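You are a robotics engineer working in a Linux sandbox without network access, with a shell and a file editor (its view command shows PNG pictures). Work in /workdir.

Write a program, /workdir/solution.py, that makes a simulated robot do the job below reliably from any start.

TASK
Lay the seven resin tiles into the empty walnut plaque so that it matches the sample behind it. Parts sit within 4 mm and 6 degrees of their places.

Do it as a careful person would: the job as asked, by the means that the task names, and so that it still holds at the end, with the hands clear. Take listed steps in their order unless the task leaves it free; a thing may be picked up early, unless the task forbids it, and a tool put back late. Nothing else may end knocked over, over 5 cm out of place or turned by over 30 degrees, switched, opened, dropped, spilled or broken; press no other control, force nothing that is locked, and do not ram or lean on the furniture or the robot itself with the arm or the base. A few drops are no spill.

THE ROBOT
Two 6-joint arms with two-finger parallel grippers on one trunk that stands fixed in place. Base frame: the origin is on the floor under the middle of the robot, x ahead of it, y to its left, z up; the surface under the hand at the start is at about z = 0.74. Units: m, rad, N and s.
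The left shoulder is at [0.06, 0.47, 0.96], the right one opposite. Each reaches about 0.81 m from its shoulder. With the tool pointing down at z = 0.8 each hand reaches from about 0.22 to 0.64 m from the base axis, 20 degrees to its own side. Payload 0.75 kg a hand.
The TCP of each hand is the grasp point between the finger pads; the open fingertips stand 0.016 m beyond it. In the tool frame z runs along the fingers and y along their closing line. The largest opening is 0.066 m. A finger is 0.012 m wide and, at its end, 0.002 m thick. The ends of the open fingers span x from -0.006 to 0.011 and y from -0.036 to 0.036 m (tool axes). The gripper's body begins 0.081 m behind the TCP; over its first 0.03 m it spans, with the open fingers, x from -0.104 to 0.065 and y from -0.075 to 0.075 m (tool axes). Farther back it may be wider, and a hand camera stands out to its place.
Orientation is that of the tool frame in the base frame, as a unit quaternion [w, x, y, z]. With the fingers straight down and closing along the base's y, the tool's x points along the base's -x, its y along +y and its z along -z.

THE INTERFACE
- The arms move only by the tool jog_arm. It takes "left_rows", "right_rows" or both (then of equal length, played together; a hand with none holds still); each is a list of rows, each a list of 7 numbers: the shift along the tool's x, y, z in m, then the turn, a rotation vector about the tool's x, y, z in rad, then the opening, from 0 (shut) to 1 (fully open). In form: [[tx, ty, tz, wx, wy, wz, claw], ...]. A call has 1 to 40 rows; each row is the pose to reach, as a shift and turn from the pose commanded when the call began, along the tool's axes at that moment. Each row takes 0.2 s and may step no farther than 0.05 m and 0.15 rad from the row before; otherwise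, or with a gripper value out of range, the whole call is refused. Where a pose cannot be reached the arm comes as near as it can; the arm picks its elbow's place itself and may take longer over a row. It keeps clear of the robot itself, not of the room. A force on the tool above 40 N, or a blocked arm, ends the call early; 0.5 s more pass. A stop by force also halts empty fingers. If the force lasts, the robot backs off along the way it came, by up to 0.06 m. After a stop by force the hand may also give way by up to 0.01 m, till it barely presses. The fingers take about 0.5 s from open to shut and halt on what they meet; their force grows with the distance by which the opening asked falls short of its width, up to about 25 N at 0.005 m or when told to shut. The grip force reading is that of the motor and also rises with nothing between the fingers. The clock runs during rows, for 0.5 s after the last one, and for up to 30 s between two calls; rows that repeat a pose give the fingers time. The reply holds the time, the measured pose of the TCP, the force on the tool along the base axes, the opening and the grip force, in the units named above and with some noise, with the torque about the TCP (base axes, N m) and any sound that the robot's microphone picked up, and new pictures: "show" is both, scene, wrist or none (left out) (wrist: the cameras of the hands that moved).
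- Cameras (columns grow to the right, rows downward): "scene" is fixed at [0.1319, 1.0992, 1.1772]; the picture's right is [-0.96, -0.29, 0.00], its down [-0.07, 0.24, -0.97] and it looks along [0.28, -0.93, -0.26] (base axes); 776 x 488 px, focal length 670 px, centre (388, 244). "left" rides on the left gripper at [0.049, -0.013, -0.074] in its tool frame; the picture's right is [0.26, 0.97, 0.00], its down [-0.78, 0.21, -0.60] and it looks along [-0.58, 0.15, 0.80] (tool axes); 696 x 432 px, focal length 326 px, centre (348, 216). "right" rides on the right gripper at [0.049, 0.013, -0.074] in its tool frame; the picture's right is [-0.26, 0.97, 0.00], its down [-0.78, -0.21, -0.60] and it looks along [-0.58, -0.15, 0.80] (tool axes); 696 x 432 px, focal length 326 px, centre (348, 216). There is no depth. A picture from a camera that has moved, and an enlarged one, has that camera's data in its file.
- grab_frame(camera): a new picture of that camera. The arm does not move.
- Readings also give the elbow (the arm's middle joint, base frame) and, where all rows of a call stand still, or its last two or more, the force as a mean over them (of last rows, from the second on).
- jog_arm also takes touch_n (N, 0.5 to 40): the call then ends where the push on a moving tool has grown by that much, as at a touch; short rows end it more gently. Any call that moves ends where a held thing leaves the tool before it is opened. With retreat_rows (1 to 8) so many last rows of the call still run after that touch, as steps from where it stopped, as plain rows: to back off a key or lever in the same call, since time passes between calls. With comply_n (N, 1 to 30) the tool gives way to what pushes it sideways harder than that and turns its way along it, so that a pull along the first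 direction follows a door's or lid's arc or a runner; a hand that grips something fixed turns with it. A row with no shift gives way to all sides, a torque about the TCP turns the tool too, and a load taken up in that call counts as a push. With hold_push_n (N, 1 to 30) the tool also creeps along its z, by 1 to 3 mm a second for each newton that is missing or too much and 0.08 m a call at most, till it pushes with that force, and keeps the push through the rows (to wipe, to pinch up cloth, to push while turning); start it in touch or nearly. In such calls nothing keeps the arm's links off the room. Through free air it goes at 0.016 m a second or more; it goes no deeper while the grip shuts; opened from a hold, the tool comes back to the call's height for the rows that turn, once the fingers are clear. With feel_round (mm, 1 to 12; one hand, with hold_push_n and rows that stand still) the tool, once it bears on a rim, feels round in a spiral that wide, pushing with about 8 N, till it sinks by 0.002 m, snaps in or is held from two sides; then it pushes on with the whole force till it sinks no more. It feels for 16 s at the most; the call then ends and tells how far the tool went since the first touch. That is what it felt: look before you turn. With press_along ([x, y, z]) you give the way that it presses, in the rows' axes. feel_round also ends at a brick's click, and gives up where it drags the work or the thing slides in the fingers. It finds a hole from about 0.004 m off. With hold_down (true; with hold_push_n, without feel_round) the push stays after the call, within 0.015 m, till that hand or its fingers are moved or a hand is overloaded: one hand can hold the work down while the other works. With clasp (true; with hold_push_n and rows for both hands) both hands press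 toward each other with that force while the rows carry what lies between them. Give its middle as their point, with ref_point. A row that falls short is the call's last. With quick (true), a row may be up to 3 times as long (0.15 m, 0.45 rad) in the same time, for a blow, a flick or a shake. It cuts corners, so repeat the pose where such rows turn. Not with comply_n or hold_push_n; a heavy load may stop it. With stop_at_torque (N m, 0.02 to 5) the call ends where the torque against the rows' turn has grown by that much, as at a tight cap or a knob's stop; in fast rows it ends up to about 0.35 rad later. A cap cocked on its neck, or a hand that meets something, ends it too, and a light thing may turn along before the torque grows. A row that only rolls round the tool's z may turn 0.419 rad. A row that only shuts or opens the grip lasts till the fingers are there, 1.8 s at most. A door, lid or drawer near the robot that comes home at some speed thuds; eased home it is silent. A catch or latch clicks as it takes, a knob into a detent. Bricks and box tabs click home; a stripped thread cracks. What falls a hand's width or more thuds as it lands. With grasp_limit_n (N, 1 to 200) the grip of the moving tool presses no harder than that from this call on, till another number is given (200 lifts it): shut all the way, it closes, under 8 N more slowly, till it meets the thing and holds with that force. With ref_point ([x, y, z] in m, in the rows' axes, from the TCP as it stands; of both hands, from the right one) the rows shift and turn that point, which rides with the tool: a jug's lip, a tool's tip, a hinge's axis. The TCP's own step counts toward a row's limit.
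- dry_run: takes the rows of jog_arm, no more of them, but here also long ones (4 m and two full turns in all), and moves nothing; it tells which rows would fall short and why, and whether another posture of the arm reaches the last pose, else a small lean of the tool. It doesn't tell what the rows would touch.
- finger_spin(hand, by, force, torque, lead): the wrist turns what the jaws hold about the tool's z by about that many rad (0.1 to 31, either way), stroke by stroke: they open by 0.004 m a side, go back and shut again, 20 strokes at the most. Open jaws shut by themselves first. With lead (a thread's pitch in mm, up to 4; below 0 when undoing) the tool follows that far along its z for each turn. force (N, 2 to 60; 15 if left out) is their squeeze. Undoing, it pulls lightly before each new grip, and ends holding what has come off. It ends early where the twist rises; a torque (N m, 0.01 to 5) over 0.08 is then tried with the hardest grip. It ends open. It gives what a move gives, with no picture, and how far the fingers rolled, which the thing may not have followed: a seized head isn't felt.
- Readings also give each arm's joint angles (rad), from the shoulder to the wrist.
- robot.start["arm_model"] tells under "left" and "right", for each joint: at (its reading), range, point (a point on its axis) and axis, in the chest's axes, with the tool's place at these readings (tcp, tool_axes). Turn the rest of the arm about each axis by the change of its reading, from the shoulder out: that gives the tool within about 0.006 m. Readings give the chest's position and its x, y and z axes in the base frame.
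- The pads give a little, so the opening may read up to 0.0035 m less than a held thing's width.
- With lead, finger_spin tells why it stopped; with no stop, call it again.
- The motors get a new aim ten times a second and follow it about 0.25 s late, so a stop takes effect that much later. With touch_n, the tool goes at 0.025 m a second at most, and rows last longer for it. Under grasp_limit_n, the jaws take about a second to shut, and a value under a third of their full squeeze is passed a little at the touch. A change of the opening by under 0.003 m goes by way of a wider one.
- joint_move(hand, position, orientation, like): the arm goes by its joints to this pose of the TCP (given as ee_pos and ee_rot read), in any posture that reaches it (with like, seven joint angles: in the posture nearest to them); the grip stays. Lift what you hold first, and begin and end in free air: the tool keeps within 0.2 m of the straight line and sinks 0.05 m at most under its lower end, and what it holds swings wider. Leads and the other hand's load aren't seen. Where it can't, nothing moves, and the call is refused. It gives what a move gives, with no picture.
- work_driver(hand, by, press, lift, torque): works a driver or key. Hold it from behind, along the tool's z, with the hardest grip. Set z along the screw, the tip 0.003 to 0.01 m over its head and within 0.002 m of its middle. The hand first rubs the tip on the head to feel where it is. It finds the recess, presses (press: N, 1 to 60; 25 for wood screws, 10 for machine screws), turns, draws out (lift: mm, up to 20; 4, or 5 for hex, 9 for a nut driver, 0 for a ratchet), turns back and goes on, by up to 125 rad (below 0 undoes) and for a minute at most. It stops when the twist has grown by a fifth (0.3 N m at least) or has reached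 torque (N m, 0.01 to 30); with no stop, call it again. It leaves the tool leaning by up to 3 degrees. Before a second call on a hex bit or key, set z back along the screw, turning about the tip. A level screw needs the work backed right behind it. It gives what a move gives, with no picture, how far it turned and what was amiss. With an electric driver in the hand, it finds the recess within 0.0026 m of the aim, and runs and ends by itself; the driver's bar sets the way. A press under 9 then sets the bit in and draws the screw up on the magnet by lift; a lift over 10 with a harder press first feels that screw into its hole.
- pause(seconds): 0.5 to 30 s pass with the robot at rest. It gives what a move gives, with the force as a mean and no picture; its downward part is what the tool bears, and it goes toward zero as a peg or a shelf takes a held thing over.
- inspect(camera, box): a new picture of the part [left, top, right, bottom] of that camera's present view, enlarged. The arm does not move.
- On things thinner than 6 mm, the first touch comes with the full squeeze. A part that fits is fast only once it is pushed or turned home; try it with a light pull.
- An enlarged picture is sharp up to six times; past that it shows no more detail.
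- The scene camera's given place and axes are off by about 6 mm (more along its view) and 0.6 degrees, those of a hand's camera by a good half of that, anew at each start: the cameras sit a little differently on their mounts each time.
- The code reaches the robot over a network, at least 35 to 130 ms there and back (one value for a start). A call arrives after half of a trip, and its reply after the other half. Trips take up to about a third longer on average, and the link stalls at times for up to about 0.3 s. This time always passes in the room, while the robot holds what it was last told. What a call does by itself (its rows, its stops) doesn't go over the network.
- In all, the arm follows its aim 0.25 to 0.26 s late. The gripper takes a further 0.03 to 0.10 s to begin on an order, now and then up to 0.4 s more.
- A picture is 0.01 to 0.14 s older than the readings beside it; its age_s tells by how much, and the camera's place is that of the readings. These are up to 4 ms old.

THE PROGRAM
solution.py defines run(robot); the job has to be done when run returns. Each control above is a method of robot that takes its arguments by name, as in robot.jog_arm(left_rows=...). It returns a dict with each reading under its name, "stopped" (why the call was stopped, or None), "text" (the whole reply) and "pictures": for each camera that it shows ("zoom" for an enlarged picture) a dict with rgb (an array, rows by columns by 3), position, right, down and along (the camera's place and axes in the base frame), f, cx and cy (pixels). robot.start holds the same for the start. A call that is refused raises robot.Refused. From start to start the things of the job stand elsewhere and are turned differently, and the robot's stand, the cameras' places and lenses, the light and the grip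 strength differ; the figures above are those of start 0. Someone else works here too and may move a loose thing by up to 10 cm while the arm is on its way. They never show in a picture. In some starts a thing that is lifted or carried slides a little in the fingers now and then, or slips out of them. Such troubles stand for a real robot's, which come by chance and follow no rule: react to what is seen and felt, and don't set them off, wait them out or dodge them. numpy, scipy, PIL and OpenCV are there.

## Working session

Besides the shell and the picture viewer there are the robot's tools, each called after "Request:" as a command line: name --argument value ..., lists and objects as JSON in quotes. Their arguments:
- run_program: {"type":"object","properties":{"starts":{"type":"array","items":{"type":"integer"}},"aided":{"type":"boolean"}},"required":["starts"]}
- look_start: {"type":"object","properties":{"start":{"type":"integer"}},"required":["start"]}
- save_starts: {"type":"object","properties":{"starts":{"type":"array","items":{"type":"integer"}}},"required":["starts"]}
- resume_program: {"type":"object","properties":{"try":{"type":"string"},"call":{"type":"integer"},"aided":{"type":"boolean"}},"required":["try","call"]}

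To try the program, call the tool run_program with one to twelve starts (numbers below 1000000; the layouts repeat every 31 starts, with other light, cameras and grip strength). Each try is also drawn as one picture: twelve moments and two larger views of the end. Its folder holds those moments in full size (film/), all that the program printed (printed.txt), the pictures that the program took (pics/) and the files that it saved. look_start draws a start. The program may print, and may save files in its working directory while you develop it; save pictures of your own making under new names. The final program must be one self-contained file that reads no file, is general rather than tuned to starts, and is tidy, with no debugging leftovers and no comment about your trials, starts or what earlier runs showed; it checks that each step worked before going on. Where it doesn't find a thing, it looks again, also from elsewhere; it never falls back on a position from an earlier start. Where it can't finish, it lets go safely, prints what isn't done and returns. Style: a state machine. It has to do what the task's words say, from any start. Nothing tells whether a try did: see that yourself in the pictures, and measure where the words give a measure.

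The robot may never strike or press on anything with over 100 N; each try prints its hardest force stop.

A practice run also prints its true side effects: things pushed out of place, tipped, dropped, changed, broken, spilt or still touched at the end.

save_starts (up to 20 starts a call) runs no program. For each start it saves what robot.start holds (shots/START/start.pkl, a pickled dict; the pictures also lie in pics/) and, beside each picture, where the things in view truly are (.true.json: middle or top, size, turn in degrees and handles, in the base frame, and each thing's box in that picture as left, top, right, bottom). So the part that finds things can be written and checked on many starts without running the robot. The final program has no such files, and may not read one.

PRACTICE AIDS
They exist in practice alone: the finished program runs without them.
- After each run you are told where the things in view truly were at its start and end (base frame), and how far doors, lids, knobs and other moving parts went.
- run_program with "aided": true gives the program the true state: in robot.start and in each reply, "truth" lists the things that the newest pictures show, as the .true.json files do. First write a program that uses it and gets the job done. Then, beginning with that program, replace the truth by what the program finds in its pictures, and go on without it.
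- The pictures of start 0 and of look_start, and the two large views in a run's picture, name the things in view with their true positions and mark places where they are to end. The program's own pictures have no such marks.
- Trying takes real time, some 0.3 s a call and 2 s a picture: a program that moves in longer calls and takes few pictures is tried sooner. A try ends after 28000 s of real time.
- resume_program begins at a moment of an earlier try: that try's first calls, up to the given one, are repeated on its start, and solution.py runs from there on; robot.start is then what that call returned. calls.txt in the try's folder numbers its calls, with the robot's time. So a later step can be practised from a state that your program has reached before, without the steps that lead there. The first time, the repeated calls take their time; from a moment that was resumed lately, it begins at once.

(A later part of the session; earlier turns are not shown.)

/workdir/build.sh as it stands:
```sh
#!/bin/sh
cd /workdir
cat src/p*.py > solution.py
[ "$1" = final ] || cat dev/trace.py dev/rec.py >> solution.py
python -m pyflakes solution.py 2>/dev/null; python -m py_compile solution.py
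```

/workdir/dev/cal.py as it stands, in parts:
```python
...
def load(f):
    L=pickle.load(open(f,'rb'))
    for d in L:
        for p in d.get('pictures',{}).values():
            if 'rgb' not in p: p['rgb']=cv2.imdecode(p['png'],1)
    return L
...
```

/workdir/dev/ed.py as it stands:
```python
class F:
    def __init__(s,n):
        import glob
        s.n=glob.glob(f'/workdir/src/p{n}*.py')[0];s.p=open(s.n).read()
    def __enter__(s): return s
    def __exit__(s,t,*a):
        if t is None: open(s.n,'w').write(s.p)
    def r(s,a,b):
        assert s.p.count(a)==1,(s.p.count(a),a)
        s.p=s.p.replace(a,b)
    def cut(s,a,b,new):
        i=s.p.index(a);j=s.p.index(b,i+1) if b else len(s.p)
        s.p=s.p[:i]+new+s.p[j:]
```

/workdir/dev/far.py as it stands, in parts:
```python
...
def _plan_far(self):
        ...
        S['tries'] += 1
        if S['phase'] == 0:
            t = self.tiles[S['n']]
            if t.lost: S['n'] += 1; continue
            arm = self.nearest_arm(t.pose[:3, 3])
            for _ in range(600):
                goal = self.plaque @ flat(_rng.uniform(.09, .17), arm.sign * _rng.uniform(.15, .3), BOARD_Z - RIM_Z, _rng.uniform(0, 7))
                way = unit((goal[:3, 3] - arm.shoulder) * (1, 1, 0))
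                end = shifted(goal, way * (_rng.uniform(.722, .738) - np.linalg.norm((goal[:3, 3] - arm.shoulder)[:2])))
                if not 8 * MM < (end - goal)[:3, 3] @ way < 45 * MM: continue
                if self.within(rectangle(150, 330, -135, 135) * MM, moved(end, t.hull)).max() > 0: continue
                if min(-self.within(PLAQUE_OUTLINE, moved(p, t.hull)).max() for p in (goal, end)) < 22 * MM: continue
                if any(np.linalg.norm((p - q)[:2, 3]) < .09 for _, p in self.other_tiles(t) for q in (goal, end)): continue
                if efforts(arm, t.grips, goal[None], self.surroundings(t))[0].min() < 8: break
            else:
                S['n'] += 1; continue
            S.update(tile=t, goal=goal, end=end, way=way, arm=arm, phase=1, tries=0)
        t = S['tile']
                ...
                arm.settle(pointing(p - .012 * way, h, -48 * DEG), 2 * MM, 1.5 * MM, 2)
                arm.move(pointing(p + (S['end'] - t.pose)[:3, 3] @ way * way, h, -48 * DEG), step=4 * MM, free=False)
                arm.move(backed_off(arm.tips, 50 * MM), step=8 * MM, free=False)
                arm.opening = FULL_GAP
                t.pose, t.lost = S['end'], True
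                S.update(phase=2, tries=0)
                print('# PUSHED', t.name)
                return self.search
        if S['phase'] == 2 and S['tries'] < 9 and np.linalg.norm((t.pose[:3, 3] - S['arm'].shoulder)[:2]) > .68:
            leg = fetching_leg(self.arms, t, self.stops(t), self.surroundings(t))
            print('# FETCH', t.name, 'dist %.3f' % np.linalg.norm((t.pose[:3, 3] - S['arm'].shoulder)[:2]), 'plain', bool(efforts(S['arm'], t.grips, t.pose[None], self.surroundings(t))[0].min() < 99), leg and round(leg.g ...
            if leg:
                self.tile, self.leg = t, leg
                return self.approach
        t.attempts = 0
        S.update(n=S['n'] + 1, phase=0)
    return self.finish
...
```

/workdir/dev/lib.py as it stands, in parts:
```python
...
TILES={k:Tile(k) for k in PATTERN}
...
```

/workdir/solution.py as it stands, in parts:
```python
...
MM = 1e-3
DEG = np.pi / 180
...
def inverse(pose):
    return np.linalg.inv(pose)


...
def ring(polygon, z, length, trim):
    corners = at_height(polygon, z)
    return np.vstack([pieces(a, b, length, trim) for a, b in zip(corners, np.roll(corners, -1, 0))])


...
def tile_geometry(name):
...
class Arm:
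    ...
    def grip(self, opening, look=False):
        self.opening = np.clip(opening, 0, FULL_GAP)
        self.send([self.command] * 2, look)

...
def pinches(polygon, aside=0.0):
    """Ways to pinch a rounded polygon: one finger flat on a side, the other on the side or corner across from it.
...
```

```bash
cd /workdir; for r in runs/033_*; do echo $r; awk '/FETCH/{p=1} /withdraw>/{if(p)print;p=0} p||/A move/' $r/out.txt | grep -v "release>\|approach>grasp\|withdraw>plan" | cut -c1-130; done
```

```text
runs/033_start17
# FETCH orange dist 0.708 plain True 0
#79-78 220s plan>approach == orange left stop c7.4 h-74 l-36 w50.3 room 4.1 seated False
#80-83 232s grasp>lift gap 49.6 held -0.4 1.5 1.0 0.3 0.0 -0.2
#84-84 234s lift>carry gap 49.6 held -0.5 1.3 1.0 0.6 0.3 -0.5
#85-86 241s carry>put_down gap 49.6 held -0.6 1.3 1.0 0.8 0.2 -0.2
#87-89 247s put_down>release rel -1.6 1.9 0.3 0.3 0.1 0.1
# FETCH orange dist 0.690 plain True 0
#94-93 255s plan>approach == orange right stop c6.5 h180 l-36 w33.9 room 4.1 seated False
#94-98 270s approach>search at 347.3 -157.4 740.1 -0.1 0.2 165.3 tilt 0
#99-100 278s search>plan lost [] orange at 355.7 -247.0 739.8 -0.1 -0.0 165.7 tilt 0
# FETCH orange dist 0.776 plain False 0
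#101-100 278s plan>approach == orange right stop c6.8 h180 l-36 w29.5 room 4.1 seated False
#103-106 306s grasp>lift gap 28.3 held 0.5 -0.0 -0.2 0.1 -0.2 0.0
#107-107 308s lift>carry gap 27.9 held 0.8 0.1 0.5 0.6 -1.2 -0.8
#108-108 311s carry>put_down gap 27.9 held 1.0 -0.0 0.6 0.7 -1.4 -0.9
#109-111 317s put_down>release rel -1.3 -1.3 -0.0 -0.3 0.1 -0.2
# FETCH orange dist 0.686 plain True 0
#116-115 325s plan>approach == orange right stop c6.8 h180 l-36 w29.5 room 4.1 seated False
#117-119 334s grasp>lift gap 28.5 held 0.5 -0.0 -0.6 -0.1 0.1 0.0
#120-120 336s lift>carry gap 28.5 held 0.4 -0.2 0.3 0.3 -0.4 -0.9
#121-121 338s carry>put_down gap 28.5 held 0.2 -0.3 0.5 0.4 -0.3 -1.0
#122-124 344s put_down>release rel -1.1 -0.4 0.0 -0.1 0.3 0.0
# FETCH orange dist 0.687 plain True 0
#129-128 352s plan>approach == orange right stop c6.8 h180 l-36 w29.5 room 4.1 seated False
#130-132 360s grasp>lift gap 28.6 held -0.2 0.0 -0.5 -0.0 -0.1 -0.1
#133-133 362s lift>carry gap 28.6 held -0.2 -0.2 0.1 0.3 -0.6 -0.8
#134-134 365s carry>put_down gap 28.6 held -0.2 -0.2 0.1 0.6 -0.5 -1.0
#135-137 371s put_down>release rel 0.2 -0.3 -0.3 -0.2 -0.3 0.0
# FETCH orange dist 0.686 plain True 0
#142-141 379s plan>approach == orange right stop c6.8 h180 l-36 w29.5 room 4.1 seated False
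#143-146 388s grasp>lift gap 28.3 held -0.0 0.0 -1.3 0.2 0.3 -0.2
#147-147 391s lift>carry gap 28.3 held -0.4 -0.2 -0.8 0.5 -0.1 -0.8
#148-148 393s carry>put_down gap 28.3 held -0.5 -0.2 -0.7 0.4 -0.2 -0.8
#149-151 399s put_down>release rel -0.3 -0.2 -0.2 -0.2 -0.1 0.3
# FETCH orange dist 0.686 plain True 0
#156-155 407s plan>approach == orange right stop c6.8 h180 l-36 w29.5 room 4.1 seated False
#157-159 415s grasp>lift gap 28.5 held -0.3 0.0 1.0 -0.0 0.1 -0.0
#160-160 418s lift>carry gap 28.5 held -0.6 -0.2 0.8 0.2 -0.4 -0.7
#161-161 420s carry>put_down gap 28.5 held -0.6 -0.3 0.9 0.5 -0.0 -1.1
#162-164 426s put_down>release rel 0.9 0.1 -0.2 0.1 -0.5 0.2
# FETCH orange dist 0.686 plain True 0
#169-168 434s plan>approach == orange right stop c6.8 h180 l-36 w29.5 room 4.1 seated False
#170-172 442s grasp>lift gap 28.4 held -0.3 0.0 0.5 -0.1 -0.2 -0.2
#173-173 444s lift>carry gap 28.4 held -0.1 -0.2 1.1 0.2 -0.9 -0.7
#174-174 446s carry>put_down gap 28.4 held -0.1 -0.2 1.1 0.4 -0.6 -0.9
#175-177 452s put_down>release rel 0.1 -1.0 0.3 -0.1 -0.1 0.1
# FETCH green dist 0.698 plain True 0
#211-210 533s plan>approach == green left stop c7.5 h106 l-36 w39.4 room 4.1 seated False
#212-217 548s grasp>lift gap 38.8 held -0.3 1.0 -0.0 0.2 -0.2 -0.4
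#218-218 550s lift>carry gap 38.8 held 0.2 0.9 0.0 0.1 0.3 0.7
#219-220 555s carry>put_down gap 38.8 held 0.3 1.0 0.1 -0.1 0.3 0.9
#221-223 561s put_down>release rel -2.3 -1.9 0.6 -0.5 0.3 0.0
# FETCH pink dist 0.712 plain True 0
#255-254 644s plan>approach == pink left stop c8.8 h-170 l-36 w52.6 room 4.0 seated False
#256-260 657s grasp>lift gap 52.3 held -0.5 -0.1 -1.2 -0.1 0.2 0.1
#261-261 659s lift>carry gap 52.3 held -0.9 -0.0 -1.4 0.2 -0.1 -0.0
#262-262 663s carry>put_down gap 52.3 held -1.0 0.1 -1.5 0.1 0.2 0.0
#263-265 669s put_down>release rel 0.8 -2.5 1.2 -0.3 -0.5 -0.6
# FETCH white dist 0.708 plain True 0
#311-310 782s plan>approach == white left stop c7.0 h118 l-36 w32.2 room 25.8 seated False
#312-317 796s grasp>lift gap 31.5 held -0.5 0.9 -0.9 0.1 0.1 0.0
#318-318 798s lift>carry gap 31.5 held -0.6 1.3 -0.9 0.4 -0.0 -0.2
#319-319 802s carry>put_down gap 31.5 held -0.6 1.5 -0.9 0.5 -0.0 -0.1
#320-322 808s put_down>release rel -1.8 -0.5 1.5 -0.2 0.2 -0.1
runs/033_start3
# FETCH blue dist 0.697 plain True 0
#60-59 182s plan>approach == blue right stop c7.0 h-111 l-36 w43.9 room 4.0 seated False
#61-64 193s grasp>lift gap 43.4 held -0.1 -0.3 -0.5 -0.0 0.3 -0.0
#65-65 195s lift>carry gap 43.4 held -0.1 -0.2 -0.1 0.4 -0.1 0.0
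#66-67 201s carry>put_down gap 43.4 held -0.1 -0.4 -0.1 0.1 -0.0 -0.1
#68-69 205s put_down>release rel 1.6 -0.3 2.6 0.2 0.1 -0.2
# FETCH blue dist 0.682 plain True 0
#74-73 213s plan>approach == blue left stop c6.5 h0 l-36 w43.4 room 4.0 seated False
#78-82 237s grasp>lift gap 42.8 held -0.6 -0.0 0.1 0.1 0.1 -0.1
#83-83 239s lift>carry gap 42.8 held -0.7 -0.0 0.5 0.1 0.2 -0.2
#84-84 241s carry>put_down gap 42.8 held -0.6 -0.0 0.5 0.0 0.3 -0.3
#85-87 247s put_down>release rel 0.1 -1.6 -0.4 -0.4 0.0 0.1
# FETCH orange dist 0.731 plain False -20
#133-132 346s plan>approach == orange left stop c15.3 h-94 l-48 w50.3 room 4.0 seated False
#134-136 355s grasp>lift gap 51.4 held 1.0 -0.9 -1.1 -0.0 -0.1 -17.2
#137-137 357s lift>carry gap 51.4 held 1.3 -4.3 -3.9 -12.3 -4.5 -14.8
#138-139 364s carry>put_down gap 51.4 held 1.1 -4.5 -3.9 -12.4 -4.4 -14.9
#140-141 370s put_down>release rel 15.0 -4.2 11.0 -11.3 28.4 -27.5
# FETCH teal dist 0.720 plain True 0
#179-178 462s plan>approach == teal right stop c7.6 h0 l-36 w43.4 room 4.0 seated False
#180-185 477s grasp>lift gap 42.7 held -0.6 -0.0 -0.3 -0.3 -0.0 -0.1
#186-186 479s lift>carry gap 42.7 held -0.7 0.0 -0.1 -0.2 0.3 0.0
#187-187 483s carry>put_down gap 42.7 held -0.3 0.1 -0.3 -0.3 0.3 -0.1
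#188-190 488s put_down>release rel -0.7 -1.6 0.0 -0.1 0.2 0.0
# FETCH green dist 0.720 plain False 20
#237-236 595s plan>approach == green left stop c12.6 h126 l-42 w39.4 room 4.0 seated False
#238-243 610s grasp>withdraw
# FETCH green dist 0.718 plain False 10
#246-245 616s plan>approach == green left stop c14.2 h116 l-48 w39.4 room 4.0 seated False
#247-249 632s grasp>lift gap 38.4 held 2.1 0.9 0.2 -0.0 -0.1 10.2
#250-250 634s lift>carry gap 38.4 held 3.3 -1.7 0.6 -0.4 -0.5 8.7
#251-252 640s carry>put_down gap 38.4 held 3.3 -1.7 0.6 -0.4 -0.5 8.6
#253-255 646s put_down>release rel 1.7 -0.1 0.0 -0.1 -0.4 0.0
# FETCH pink dist 0.728 plain False 10
#282-281 705s plan>approach == pink left stop c15.3 h128 l-48 w22.1 room 4.0 seated False
#283-287 718s grasp>release gap 15.6 held 0.2 -0.3 0.7 -0.2 -0.4 -0.1
# FETCH pink dist 0.739 plain False -10
#292-291 726s plan>approach == pink left stop c16.6 h108 l-48 w22.1 room 4.0 seated False
#293-295 743s grasp>release gap 0.0 held 0.3 -1.0 -0.6 -0.1 -0.2 0.2
# FETCH pink dist 0.816 plain False None
#300-299 750s plan>approach == purple right stop c5.5 h12 l36 w36.2 room 4.0 seated False
#300-303 765s approach>plan at 526.7 -371.3 747.7 13.0 -11.7 102.3 tilt 15
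#304-303 765s plan>approach == purple right stop c9.0 h62 l-0 w26.4 room 4.0 seated False
#306-308 776s grasp>lift gap 25.8 held -0.0 -0.1 -0.8 -0.1 -0.2 -0.1
#309-309 778s lift>carry gap 25.8 held 0.4 0.5 -1.1 -0.8 -0.1 0.1
#310-310 781s carry>put_down gap 25.8 held 0.5 0.6 -0.9 -1.1 -0.1 -0.1
#311-313 787s put_down>release rel -0.3 0.1 0.2 0.1 0.1 -0.2
# FETCH purple dist 0.729 plain False 10
#349-348 869s plan>approach == purple right stop c13.4 h-158 l-42 w36.2 room 4.0 seated False
#350-354 881s grasp>lift gap 35.1 held 0.1 -0.7 0.4 -0.3 -0.0 10.0
#355-355 883s lift>carry gap 35.1 held -2.3 0.3 1.4 3.0 1.4 2.7
#356-357 888s carry>put_down gap 35.3 held -2.3 0.6 1.3 0.7 1.8 0.0
#358-360 894s put_down>release rel 1.8 -1.1 1.3 -0.0 -0.6 -0.8
# FETCH white dist 0.716 plain False 10
#406-405 1003s plan>approach == white left stop c11.3 h10 l-42 w33.8 room 25.8 seated False
#406-406 1007s approach>plan at 714.3 182.9 749.5 0.1 -0.2 23.5 tilt 0
# FETCH white dist 0.714 plain False 10
#407-406 1007s plan>approach == white left stop c11.5 h128 l-42 w32.2 room 25.8 seated False
#408-414 1024s grasp>lift gap 31.8 held 0.7 -0.5 1.4 -0.0 -0.0 10.0
#415-415 1027s lift>carry gap 31.8 held -0.4 2.6 1.9 3.4 -2.3 2.8
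#416-417 1032s carry>put_down gap 31.9 held -0.3 2.6 1.5 3.2 -2.1 2.8
#418-419 1036s put_down>release rel 1.0 0.1 3.1 -0.1 -0.2 0.0
```

```bash
cd /workdir/dev; python - <<'E'
from ed import F
with F(4) as f:
    f.r('''            return (4 * wedge ** 2 + 0.2''','''            return ((3 * wedge) ** 4 + 0.2''')
    f.r('''        holds = [hold for aside in (-14, 0, 14) for hold in pinches(block, aside * MM) if hold[3] < 1]
''','''        holds = [hold for aside, worst in ((0, 1), (-14 * MM, 0.7), (14 * MM, 0.7))
                 for hold in pinches(block, aside) if hold[3] < worst]
''')
with F(5) as f:
    f.r('''held tile this pose."""
        return pose @ inverse(self.held)''','''held tile this pose; only roughly for one that is gripped askew."""
        return pose @ (self.leg.grip.pose if self.leg.grip.skew else inverse(self.held))''')
E
cat > v11.py <<'E'
from lib import *
for t in TILES.values():
    block=tile_geometry(t.name)[2];outline=ring(block,0,.5*MM,0)[:,0,:2]
    for a in (0,-14,14):
      for p,h,w,f in list(pinches(block,a*MM))[::2]:
        al=np.array([np.cos(h),np.sin(h)]);n=np.array([-al[1],al[0]])
        pl,de=(outline-p)@al,(outline-p)@n
        prof=[np.ptp(de[abs(pl-x*MM)<.6*MM])*1e3 if (abs(pl-x*MM)<.6*MM).any() else 0 for x in range(-9,10,3)]
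        if a==0 or f<.7: print(t.name,a,'h%.0f w%.1f f%.2f'%(h/DEG,w*1e3,f),np.round(prof).astype(int))
E
python v11.py; python v6.py | head -9; sed -i "s/_rng.uniform(.722, .738)/_rng.uniform(.732, .748)/; s/< 45 \* MM: continue/< 55 * MM: continue/; s/np.linalg.norm((t.pose\[:3, 3\] - S\['arm'\].shoulder)\[:2\]) > .68:/t.pose[0, 3] > .6:/" far.py; cd ..; cat src/p*.py dev/far.py dev/trace.py dev/rec.py > solution.py; python -m py_compile solution.py
```

```text
blue 0 h-90 w46.6 f1.27 [ 0 43 46 46 45 44 43]
blue 0 h0 w43.4 f0.00 [43 43 43 43 43 43 43]
blue 0 h69 w43.9 f0.26 [40 41 42 44 44 42 34]
blue 0 h-180 w43.4 f0.00 [43 43 43 43 43 43 43]
blue -14 h-90 w46.6 f0.42 [ 0 43 46 46 45 44 43]
blue -14 h0 w43.4 f0.03 [40 43 43 43 43 43 43]
blue -14 h-180 w43.4 f0.17 [27 35 42 43 43 43 43]
blue 14 h0 w43.4 f0.54 [43 43 43 43 43 43 42]
blue 14 h69 w43.9 f0.12 [41 42 43 44 43 37 29]
blue 14 h-180 w43.4 f0.03 [43 43 43 43 43 43 41]
orange 0 h-90 w49.3 f0.70 [44 46 47 48 49 50 51]
orange 0 h-0 w31.9 f0.12 [29 30 30 31 32 32 33]
orange 0 h106 w50.3 f0.35 [38 48 50 50 49 48 47]
orange 0 h-170 w31.8 f0.12 [33 32 32 31 30 30 29]
orange -14 h-0 w29.5 f0.11 [27 28 28 29 29 30 30]
orange -14 h106 w50.3 f0.69 [28 39 49 50 50 49 48]
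orange -14 h-170 w34.2 f0.12 [33 34 34 33 33 32 32]
orange 14 h-0 w33.9 f0.01 [32 33 33 34 33 27 16]
orange 14 h-170 w29.4 f0.11 [30 30 29 29 28 28 26]
teal 0 h-111 w45.8 f0.23 [42 43 44 45 46 44 37]
teal 0 h0 w43.4 f0.00 [43 43 43 43 43 43 43]
teal 0 h90 w48.6 f1.35 [ 0 45 48 48 47 46 45]
teal 0 h-180 w43.4 f0.00 [43 43 43 43 43 43 43]
teal -14 h0 w43.4 f0.13 [27 35 42 43 43 43 43]
teal -14 h90 w48.6 f0.50 [ 0 45 48 48 47 46 45]
teal -14 h-180 w43.4 f0.01 [40 43 43 43 43 43 43]
teal 14 h-111 w45.8 f0.14 [43 44 45 46 45 38 30]
teal 14 h0 w43.4 f0.01 [43 43 43 43 43 43 41]
teal 14 h-180 w43.4 f0.44 [43 43 43 43 43 43 42]
green 0 h-74 w36.4 f0.48 [38 37 36 35 34 34 33]
green 0 h-0 w43.2 f0.20 [40 41 42 42 43 44 44]
green 0 h90 w36.7 f0.49 [33 34 35 35 36 37 38]
green 0 h-168 w43.2 f0.20 [44 44 43 42 42 41 40]
green -14 h-74 w39.4 f0.19 [ 0 37 39 39 38 37 36]
green -14 h-0 w42.3 f0.67 [38 40 41 41 42 43 43]
green -14 h90 w33.0 f0.50 [27 30 31 32 33 33 34]
green -14 h-168 w44.0 f0.14 [17 31 43 44 44 43 42]
green 14 h-74 w34.1 f0.60 [35 35 34 33 32 31 30]
green 14 h-0 w44.8 f0.38 [42 43 43 44 44 45 41]
green 14 h90 w38.7 f0.02 [36 37 38 39 38 29 15]
green 14 h-168 w41.0 f0.27 [42 41 41 40 39 39 12]
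pink 0 h-90 w35.6 f0.84 [30 32 33 35 36 34 20]
pink 0 h10 w52.6 f0.64 [34 50 53 52 52 51 46]
pink 0 h118 w34.7 f0.64 [23 33 35 34 32 31 29]
pink 0 h180 w53.4 f1.28 [46 51 52 53 53 52  0]
pink -14 h118 w34.7 f0.00 [17 27 34 35 34 32 30]
pink 14 h-90 w35.6 f0.02 [31 33 34 36 35 26  7]
purple 0 h-118 w26.4 f0.07 [21 23 25 26 26 23 20]
purple 0 h12 w36.2 f0.54 [25 29 33 36 36 35 22]
purple 0 h90 w26.6 f4.14 [29 27 26 24 23 21 19]
purple 0 h-180 w37.2 f0.70 [ 0 34 36 36 37 37 33]
purple 14 h-118 w26.4 f0.38 [23 25 26 26 23 19 16]
white 0 h-62 w32.2 f0.02 [19 25 31 32 31 26 22]
white 0 h62 w32.2 f0.01 [22 26 31 32 31 25 19]
white 0 h180 w33.8 f0.02 [22 27 32 34 32 26 21]
white -14 h-62 w32.2 f0.66 [17 23 28 32 32 28 24]
white 14 h62 w32.2 f0.67 [24 28 32 32 28 23 17]
0.30724048614501953
None
0.76    |   |   |   |XXX|XXX|ddd|ddd
0.74    |   |   |   |dXX|ddd|ddd|ggg
0.72    |   |   |   |ddd|ddd|ggg|ggg
0.70    |   |   | d |ddd|ggg|ggg|ggg
0.68   X|  X|  d| gd|ggg|ggg|ggg|ggg
0.66 XXX|ddX|ddd|dgd|ggg|ggg|ggg|ggg
0.64    |   |   | gg|ggg|ggg|ggg|ggg
```

Request:
run_program --starts '[5,12,15,22]' --aided true

```text
start 5: the program ran to its end; ended at 589 s after 230 calls; force stops 0; side effects: none; picture: runs/034_start5/film.png
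truly, at the start (base frame, m): green inlay tile middle [0.458, 0.189, 0.758], turned -60.0 degrees; pink inlay tile middle [0.486, 0.289, 0.758], turned -165.0 degrees; orange inlay tile middle [0.572, 0.164, 0.758], turned 10.0 degrees; white inlay tile middle [0.598, 0.283, 0.758], turned -50.0 degrees; teal inlay tile middle [0.468, -0.205, 0.758], turned -170.0 degrees; purple inlay tile middle [0.503, -0.32, 0.758], turned -40.0 degrees; blue inlay tile middle [0.588, -0.194, 0.758], turned -51.0 degrees; empty walnut plaque middle [0.532, -0.01, 0.758], turned -90.0 degrees
truly, at the end (base frame, m): green inlay tile middle [0.347, -0.017, 0.749], turned 126.0 degrees; pink inlay tile middle [0.482, 0.185, 0.758], turned -42.0 degrees; orange inlay tile middle [0.349, -0.153, 0.749], turned 5.0 degrees; white inlay tile middle [0.464, 0.282, 0.758], turned -142.0 degrees; teal inlay tile middle [0.468, -0.205, 0.758], turned -170.0 degrees; purple inlay tile middle [0.503, -0.319, 0.758], turned -40.0 degrees; blue inlay tile middle [0.588, -0.194, 0.758], turned -51.0 degrees
Not in place: blue, orange, teal, green, pink, purple, white.

start 12: the program ran to its end; ended at 678 s after 270 calls; force stops 0; side effects: none; picture: runs/034_start12/film.png
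truly, at the start (base frame, m): green inlay tile middle [0.458, 0.239, 0.758], turned -60.0 degrees; pink inlay tile middle [0.486, 0.339, 0.758], turned -165.0 degrees; orange inlay tile middle [0.577, 0.213, 0.758], turned 25.0 degrees; white inlay tile middle [0.594, 0.353, 0.758], turned -6.0 degrees; teal inlay tile middle [0.468, -0.155, 0.758], turned -170.0 degrees; purple inlay tile middle [0.503, -0.27, 0.758], turned -40.0 degrees; blue inlay tile middle [0.604, -0.17, 0.758], turned -49.0 degrees; empty walnut plaque middle [0.532, 0.04, 0.758], turned -90.0 degrees
truly, at the end (base frame, m): green inlay tile middle [0.468, 0.224, 0.758], turned -1.0 degrees; pink inlay tile middle [0.471, 0.346, 0.758], turned 46.0 degrees; orange inlay tile middle [0.343, -0.101, 0.749], turned 16.0 degrees; white inlay tile middle [0.721, 0.209, 0.758], turned 39.0 degrees; teal inlay tile middle [0.732, -0.112, 0.758], turned -169.0 degrees; purple inlay tile middle [0.503, -0.27, 0.758], turned -40.0 degrees; blue inlay tile middle [0.351, 0.113, 0.749], turned -74.0 degrees
Not in place: blue, orange, teal, green, pink, purple, white.

start 15: the program ran to its end; ended at 814 s after 336 calls; force stops 0; side effects: none; picture: runs/034_start15/film.png
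truly, at the start (base frame, m): green inlay tile middle [0.458, 0.139, 0.758], turned -60.0 degrees; pink inlay tile middle [0.486, 0.239, 0.758], turned -165.0 degrees; orange inlay tile middle [0.574, 0.111, 0.758], turned 140.0 degrees; white inlay tile middle [0.583, 0.224, 0.758], turned -175.0 degrees; teal inlay tile middle [0.468, -0.255, 0.758], turned -170.0 degrees; purple inlay tile middle [0.497, -0.395, 0.758], turned 2.0 degrees; blue inlay tile middle [0.582, -0.261, 0.758], turned 134.0 degrees; empty walnut plaque middle [0.532, -0.06, 0.758], turned -90.0 degrees; inlay work board middle [0.672, -0.06, 0.748], turned -90.0 degrees
truly, at the end (base frame, m): green inlay tile middle [0.347, -0.13, 0.749], turned -107.0 degrees; pink inlay tile middle [0.468, 0.133, 0.758], turned 58.0 degrees; orange inlay tile middle [0.574, 0.111, 0.758], turned 140.0 degrees; white inlay tile middle [0.484, 0.232, 0.758], turned -22.0 degrees; teal inlay tile middle [0.477, -0.245, 0.758], turned 147.0 degrees; purple inlay tile middle [0.47, -0.365, 0.758], turned -49.0 degrees; blue inlay tile middle [0.337, -0.038, 0.749], turned -93.0 degrees
Not in place: blue, orange, teal, green, pink, purple, white.

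start 22: the program ran to its end; ended at 561 s after 220 calls; force stops 0; side effects: none; picture: runs/034_start22/film.png
truly, at the start (base frame, m): green inlay tile middle [0.458, 0.139, 0.758], turned -60.0 degrees; pink inlay tile middle [0.486, 0.239, 0.758], turned -165.0 degrees; orange inlay tile middle [0.57, 0.143, 0.758], turned -25.0 degrees; white inlay tile middle [0.598, 0.233, 0.758], turned -50.0 degrees; teal inlay tile middle [0.455, -0.263, 0.758], turned 79.0 degrees; purple inlay tile middle [0.506, -0.402, 0.758], turned 114.0 degrees; blue inlay tile middle [0.587, -0.269, 0.758], turned -55.0 degrees; empty walnut plaque middle [0.532, -0.06, 0.758], turned -90.0 degrees; inlay work board middle [0.672, -0.06, 0.748], turned -90.0 degrees
truly, at the end (base frame, m): green inlay tile middle [0.746, 0.121, 0.758], turned 71.0 degrees; pink inlay tile middle [0.486, 0.239, 0.758], turned -165.0 degrees; orange inlay tile middle [0.57, 0.143, 0.758], turned -25.0 degrees; white inlay tile middle [0.598, 0.232, 0.758], turned -50.0 degrees; teal inlay tile middle [0.345, -0.063, 0.749], turned -17.0 degrees; purple inlay tile middle [0.477, -0.243, 0.758], turned 143.0 degrees; blue inlay tile middle [0.343, 0.079, 0.749], turned 132.0 degrees
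Not in place: blue, orange, teal, green, pink, purple, white.
```

```bash
cd /workdir; cat > dev/farsum.sh <<'E'
for r in /workdir/runs/$1_*; do echo; echo -n $r; awk '/FETCH/{p=1; printf "\n%s %s %s sk%s:", $3,$5,$7,$8; next} /A move/{printf " [%s]", substr($0,21,70)} p&&/plan>approach/{printf " %s %s %s",$8,$10,$11} p&&/(approach|grasp|lift|carry)>/{printf " %s",$3; if($4=="gap")printf " %s",$5} p&&/put_down>/{printf " rel %s %s %s %s %s %s",$5,$6,$7,$8,$9,$10} /withdraw>|search>/{p=0}' $r/out.txt | sed 's/approach>grasp//; s/lift>carry [0-9.]*//'; done
E
sh dev/farsum.sh 034
```

```text
/workdir/runs/034_start12
blue 0.702 False sk0: c10.1 l-42 w43.9  grasp>lift 43.5  carry>put_down 43.5 rel 0.9 0.8 1.0 0.1 -0.1 0.1
orange 0.711 True sk0: c6.8 l-36 w33.9  grasp>lift 33.4  carry>put_down 33.4 rel -1.7 -0.2 0.3 -0.2 0.4 -0.3
teal 0.731 False sk20: c13.7 l-42 w48.6  grasp>release 0.1
teal 0.749 False skNone: c5.4 l36 w43.2  grasp>lift 43.8  carry>put_down 43.5 rel -0.8 -0.5 0.3 -0.1 0.1 0.1
green 0.704 True sk-20: c11.4 l-36 w44.8  grasp>lift 47.6  carry>put_down 47.6 rel -1.1 2.7 -1.8 4.5 -4.4 -8.5
pink 0.716 True sk0: c7.9 l-36 w34.7  grasp>lift 34.7  carry>put_down 34.7 rel -2.1 -1.7 0.7 0.0 0.1 -0.1
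white 0.707 False skNone:
/workdir/runs/034_start15
blue 0.717 True sk0: c7.5 l-36 w43.4  grasp>lift 43.1  carry>put_down 43.1 rel 0.8 2.0 0.4 0.4 -0.3 -0.0
teal 0.705 True sk-10: c8.3 l-36 w45.8  grasp>lift 47.3  carry>put_down 46.9 rel 0.2 1.5 0.8 0.4 -0.1 -0.2
green 0.746 False sk0: c13.3 l-48 w38.7  grasp>lift 38.3  carry>put_down 38.3 rel 1.6 -0.6 -0.4 -0.3 -0.3 0.4 [out of reach]
pink 0.742 False sk0: c12.1 l-42 w35.6  grasp>lift 35.6  carry>put_down 35.6 rel -1.2 0.1 0.7 0.0 0.2 0.3
purple 0.705 True sk0: c7.8 l-36 w26.4  grasp>lift 25.8  carry>put_down 25.8 rel 1.9 -0.8 0.5 0.1 -0.5 -0.2
white 0.727 False sk-10: c13.8 l-48 w33.8  grasp>lift 33.7  carry>put_down 33.7 rel -3.1 -2.0 0.3 -1.3 -1.5 -7.0
/workdir/runs/034_start22
blue 0.708 True sk0: c8.6 l-36 w43.9  grasp>lift 43.6  carry>put_down 43.6 rel -2.6 -0.1 1.3 -0.3 0.4 -0.3
teal 0.712 False sk-10: c8.3 l-36 w45.8  grasp>lift 46.0  carry>put_down 46.0 rel 1.3 -4.4 -6.1 -16.4 0.9 1.4
green 0.739 False skNone: c4.3 l36 w26.4  grasp>lift 26.0  carry>put_down 26.0 rel -0.9 0.1 0.3 -0.1 0.2 -0.2
purple 0.704 True sk-10: c8.2 l-36 w26.4  grasp>lift 26.8  carry>put_down 26.8 rel 2.0 4.5 1.6 2.2 -0.8 -5.6
/workdir/runs/034_start5
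orange 0.733 False sk20: c9.9 l-36 w34.2  grasp>lift 34.7  carry>put_down 34.7 rel -4.5 -6.6 0.8 -0.3 1.2 16.7
green 0.737 False sk0: c10.8 l-42 w41.0  grasp>lift 40.3  carry>put_down 39.5 rel -0.6 0.8 2.6 0.4 -0.1 -0.1 [out of reach]
pink 0.744 False sk10: c16.6 l-48 w52.6  grasp>lift 53.8  carry>put_down 53.8 rel 3.8 0.6 1.3 -1.2 0.0 2.0
white 0.720 False sk10: c9.6 l-36 w32.2  grasp>lift 32.3  carry>put_down 32.0 rel 0.2 1.4 1.9 1.7 -0.5 4.4
```

```bash
cd /workdir/dev; grep -h -B2 -A3 "A move" ../runs/034_start5/out.txt | cut -c1-120; python - <<'E'
import pickle
for r in ('5','15'):
    for d in pickle.load(open(f'../runs/034_start{r}/rec.pkl','rb')):
        if 'out of reach' in d.get('text',''): print(d['left_ee_pos'],d['left_joint angles'],d['text'].split('\n')[-1][:250])
from ed import F
with F(4) as f:
    f.r('((0, 1), (-14 * MM, 0.7), (14 * MM, 0.7))','((0, 1), (-14 * MM, 0.4), (14 * MM, 0.4))')
with F(1) as f:
    f.r('to take a new grip on it','to fetch it closer, or for a new grip')
E
cd ..; ./build.sh final; awk 'length>120' solution.py; diff dev/final_024.py solution.py | grep '^[<>]' | cut -c1-125 | head -120
```

```text
#113-114 319s withdraw>plan
#115-114 319s plan>approach == pink left stop c9.6 h10 l-30 w52.6 room 4.0 seated False
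A move ended early: out of reach
#117-118 328s recover>inspect
#119-124 337s inspect>plan
#125-124 337s plan>approach == pink left stop c11.2 h-62 l-0 w34.7 room 4.0 seated False
[0.3479, 0.1223, 0.7959] [0.717, 0.447, 0.0, 2.112, 1.478, 0.375, -3.07] chest axes: [[1.0, 0.0, 0.0], [0.0, 1.0, 0.0], [0.0, 0.0, 1.0]]
[0.3697, 0.0766, 0.8116] [0.895, 0.476, 0.0, 2.08, 3.054, 0.227, -2.859] chest axes: [[1.0, 0.0, 0.0], [0.0, 1.0, 0.0], [0.0, 0.0, 1.0]]
<         -> put_down -> release -> withdraw -> plan                       to take a new grip on it
>         -> put_down -> release -> withdraw -> plan                       to fetch it closer, or for a new grip
<             fall = -side[:, None] * (relative @ tint)
>             # Where glare bleaches the tint, the brightness falls instead.
>             glare = cv2.dilate(profile.min(-1), np.ones((1, 9))) > 235
>             fall = np.maximum(-side[:, None] * (relative @ tint), -side[:, None] * glare * relative.mean(-1))
>     skew: float = 0.0           # to reach a far tile: how far the fingers are from square with the block
> 
>     @property
>     def slack(self):
>         """What the skew adds to the width."""
>         return self.width * (1 / np.cos(self.skew) - 1) + 14 * MM * abs(np.tan(self.skew))
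< def pinches(polygon):
> def pinches(polygon, aside=0.0):
>     The point is near the polygon's middle, or that far `aside` from it.
<             return (4 * wedge ** 2 + 0.2 * skew + (abs(place - places.mean()) / (15 * MM)) ** 2
>             return ((3 * wedge) ** 4 + 0.2 * skew + ((place - places.mean() - aside) / (15 * MM)) ** 2
>         self.far_grips = [grip for grip in self.skew_grips(block) if grip.width + grip.slack < FULL_GAP - 6 * MM]
>     def skew_grips(self, block):
>         """For a tile at the end of the arm's reach: leaning far over, askew, and off the block's middle."""
>         holds = [hold for aside, worst in ((0, 1), (-14 * MM, 0.4), (14 * MM, 0.4))
>                  for hold in pinches(block, aside) if hold[3] < worst]
>         for (point, heading, width, fault), skew, lean in itertools.product(holds, np.r_[-30:31:10] * DEG, LEANS[:3]):
>             yield Grip(pointing((*point, GRIP_HEIGHT), heading + skew, lean), width,
>                        fault + strain(lean) + (skew / (20 * DEG)) ** 2, skew=skew)
> 
<         for grip in self.grips + self.righting_grips:
>         for grip in self.grips + self.righting_grips + self.far_grips:
< def efforts(arm, grips, poses, obstacles, crowded=slice(None)):
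> def cheapest(legs):
>     return min((leg for leg in legs if leg.cost < np.inf), key=lambda leg: leg.cost, default=None)
> 
> 
> def efforts(arm, grips, poses, obstacles, crowded=slice(None), spare=0.1):
<     Only the `crowded` poses are checked against the obstacles.
>     Only the `crowded` poses are checked against the obstacles. The joints keep `spare` from their limits.
<     fine = (reach < REACH - 8 * MM) & ((joints > JOINT_LOW + 0.1) & (joints < JOINT_HIGH - 0.1)).all(-1)
>     fine = (reach < REACH - 8 * MM) & ((joints > JOINT_LOW + spare) & (joints < JOINT_HIGH - spare)).all(-1)
<     fingers = FINGER_BACK + np.array([(0, grip.width / 2 + 3 * MM, 0) for grip in grips])[:, None]
>     fingers = FINGER_BACK + np.array([(0, (grip.width + grip.slack) / 2 + 3 * MM, 0) for grip in grips])[:, None]
<     return min((leg for leg in legs if leg.cost < np.inf), key=lambda leg: leg.cost, default=None)
>     return cheapest(legs)
> 
> 
> def fetching_leg(arms, tile, stops, obstacles):
>     """The cheapest way to bring a tile from beyond the usual grips' reach to one of the stops."""
>     poses = np.array([tile.pose, *stops])
>     legs = []
>     for arm in arms:
>         cost, before = efforts(arm, tile.far_grips, poses[:1], obstacles, spare=0)
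>         total, after = efforts(arm, tile.far_grips, poses, ())
>         total += cost + 0.3 * ((after - before) ** 2).sum(-1)
>         total[0] = np.inf
>         stop, grip = np.unravel_index(total.argmin(), total.shape)
>         legs.append(Leg(total.min(), arm, tile.far_grips[grip], poses[stop]))
>     return cheapest(legs)
<         """The fingertips' pose that gives the held tile this pose."""
<         return pose @ inverse(self.held)
>         """The fingertips' pose that gives the held tile this pose; only roughly for one that is gripped askew."""
>         return pose @ (self.leg.grip.pose if self.leg.grip.skew else inverse(self.held))
<             leg = best_leg(self.arms, tile, goal, stops, obstacles, direct)
<             leg = leg or righting_leg(self.arms, tile, stops, obstacles)
>             leg = (best_leg(self.arms, tile, goal, stops, obstacles, direct)
>                    or righting_leg(self.arms, tile, stops, obstacles)
>                    or fetching_leg(self.arms, tile, stops, obstacles))
<         arm.opening = min(grip.width + (8 if self.on_plaque(tile) else 13) * MM, FULL_GAP)
>         arm.opening = min(grip.width + grip.slack + (8 if self.on_plaque(tile) else 13) * MM, FULL_GAP)
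<         if abs(arm.gap - grip.width) > 4 * MM:
>         if not -4 * MM < arm.gap - grip.width < 4 * MM + grip.slack:
>         if grip.skew:
>             # The width tells how far the fingers have turned the tile square with them.
>             turn = grip.skew * np.clip(1 - (arm.gap - grip.width) / grip.slack, 0, 1)
>             self.held = frame(turn=turn * arm.tips[2, :3]) @ self.held
<         for radius, height in ((0, 0), (2, 0), (3.5, 0), (5, -0.5), (7, -1), (0, -1), (0, -1)):
<             if self.height_over_seat() < 2.6 * MM:
>         # Once the foot is below the rim, a wide circle would only press on its neighbours.
>         for enough, radius, height in ((2.6, 0, 0), (2.6, 2, 0), (4.2, 3.5, 0), (4.8, 5, -0.5), (4.8, 0, -1)):
>             if self.height_over_seat() < enough * MM:
```

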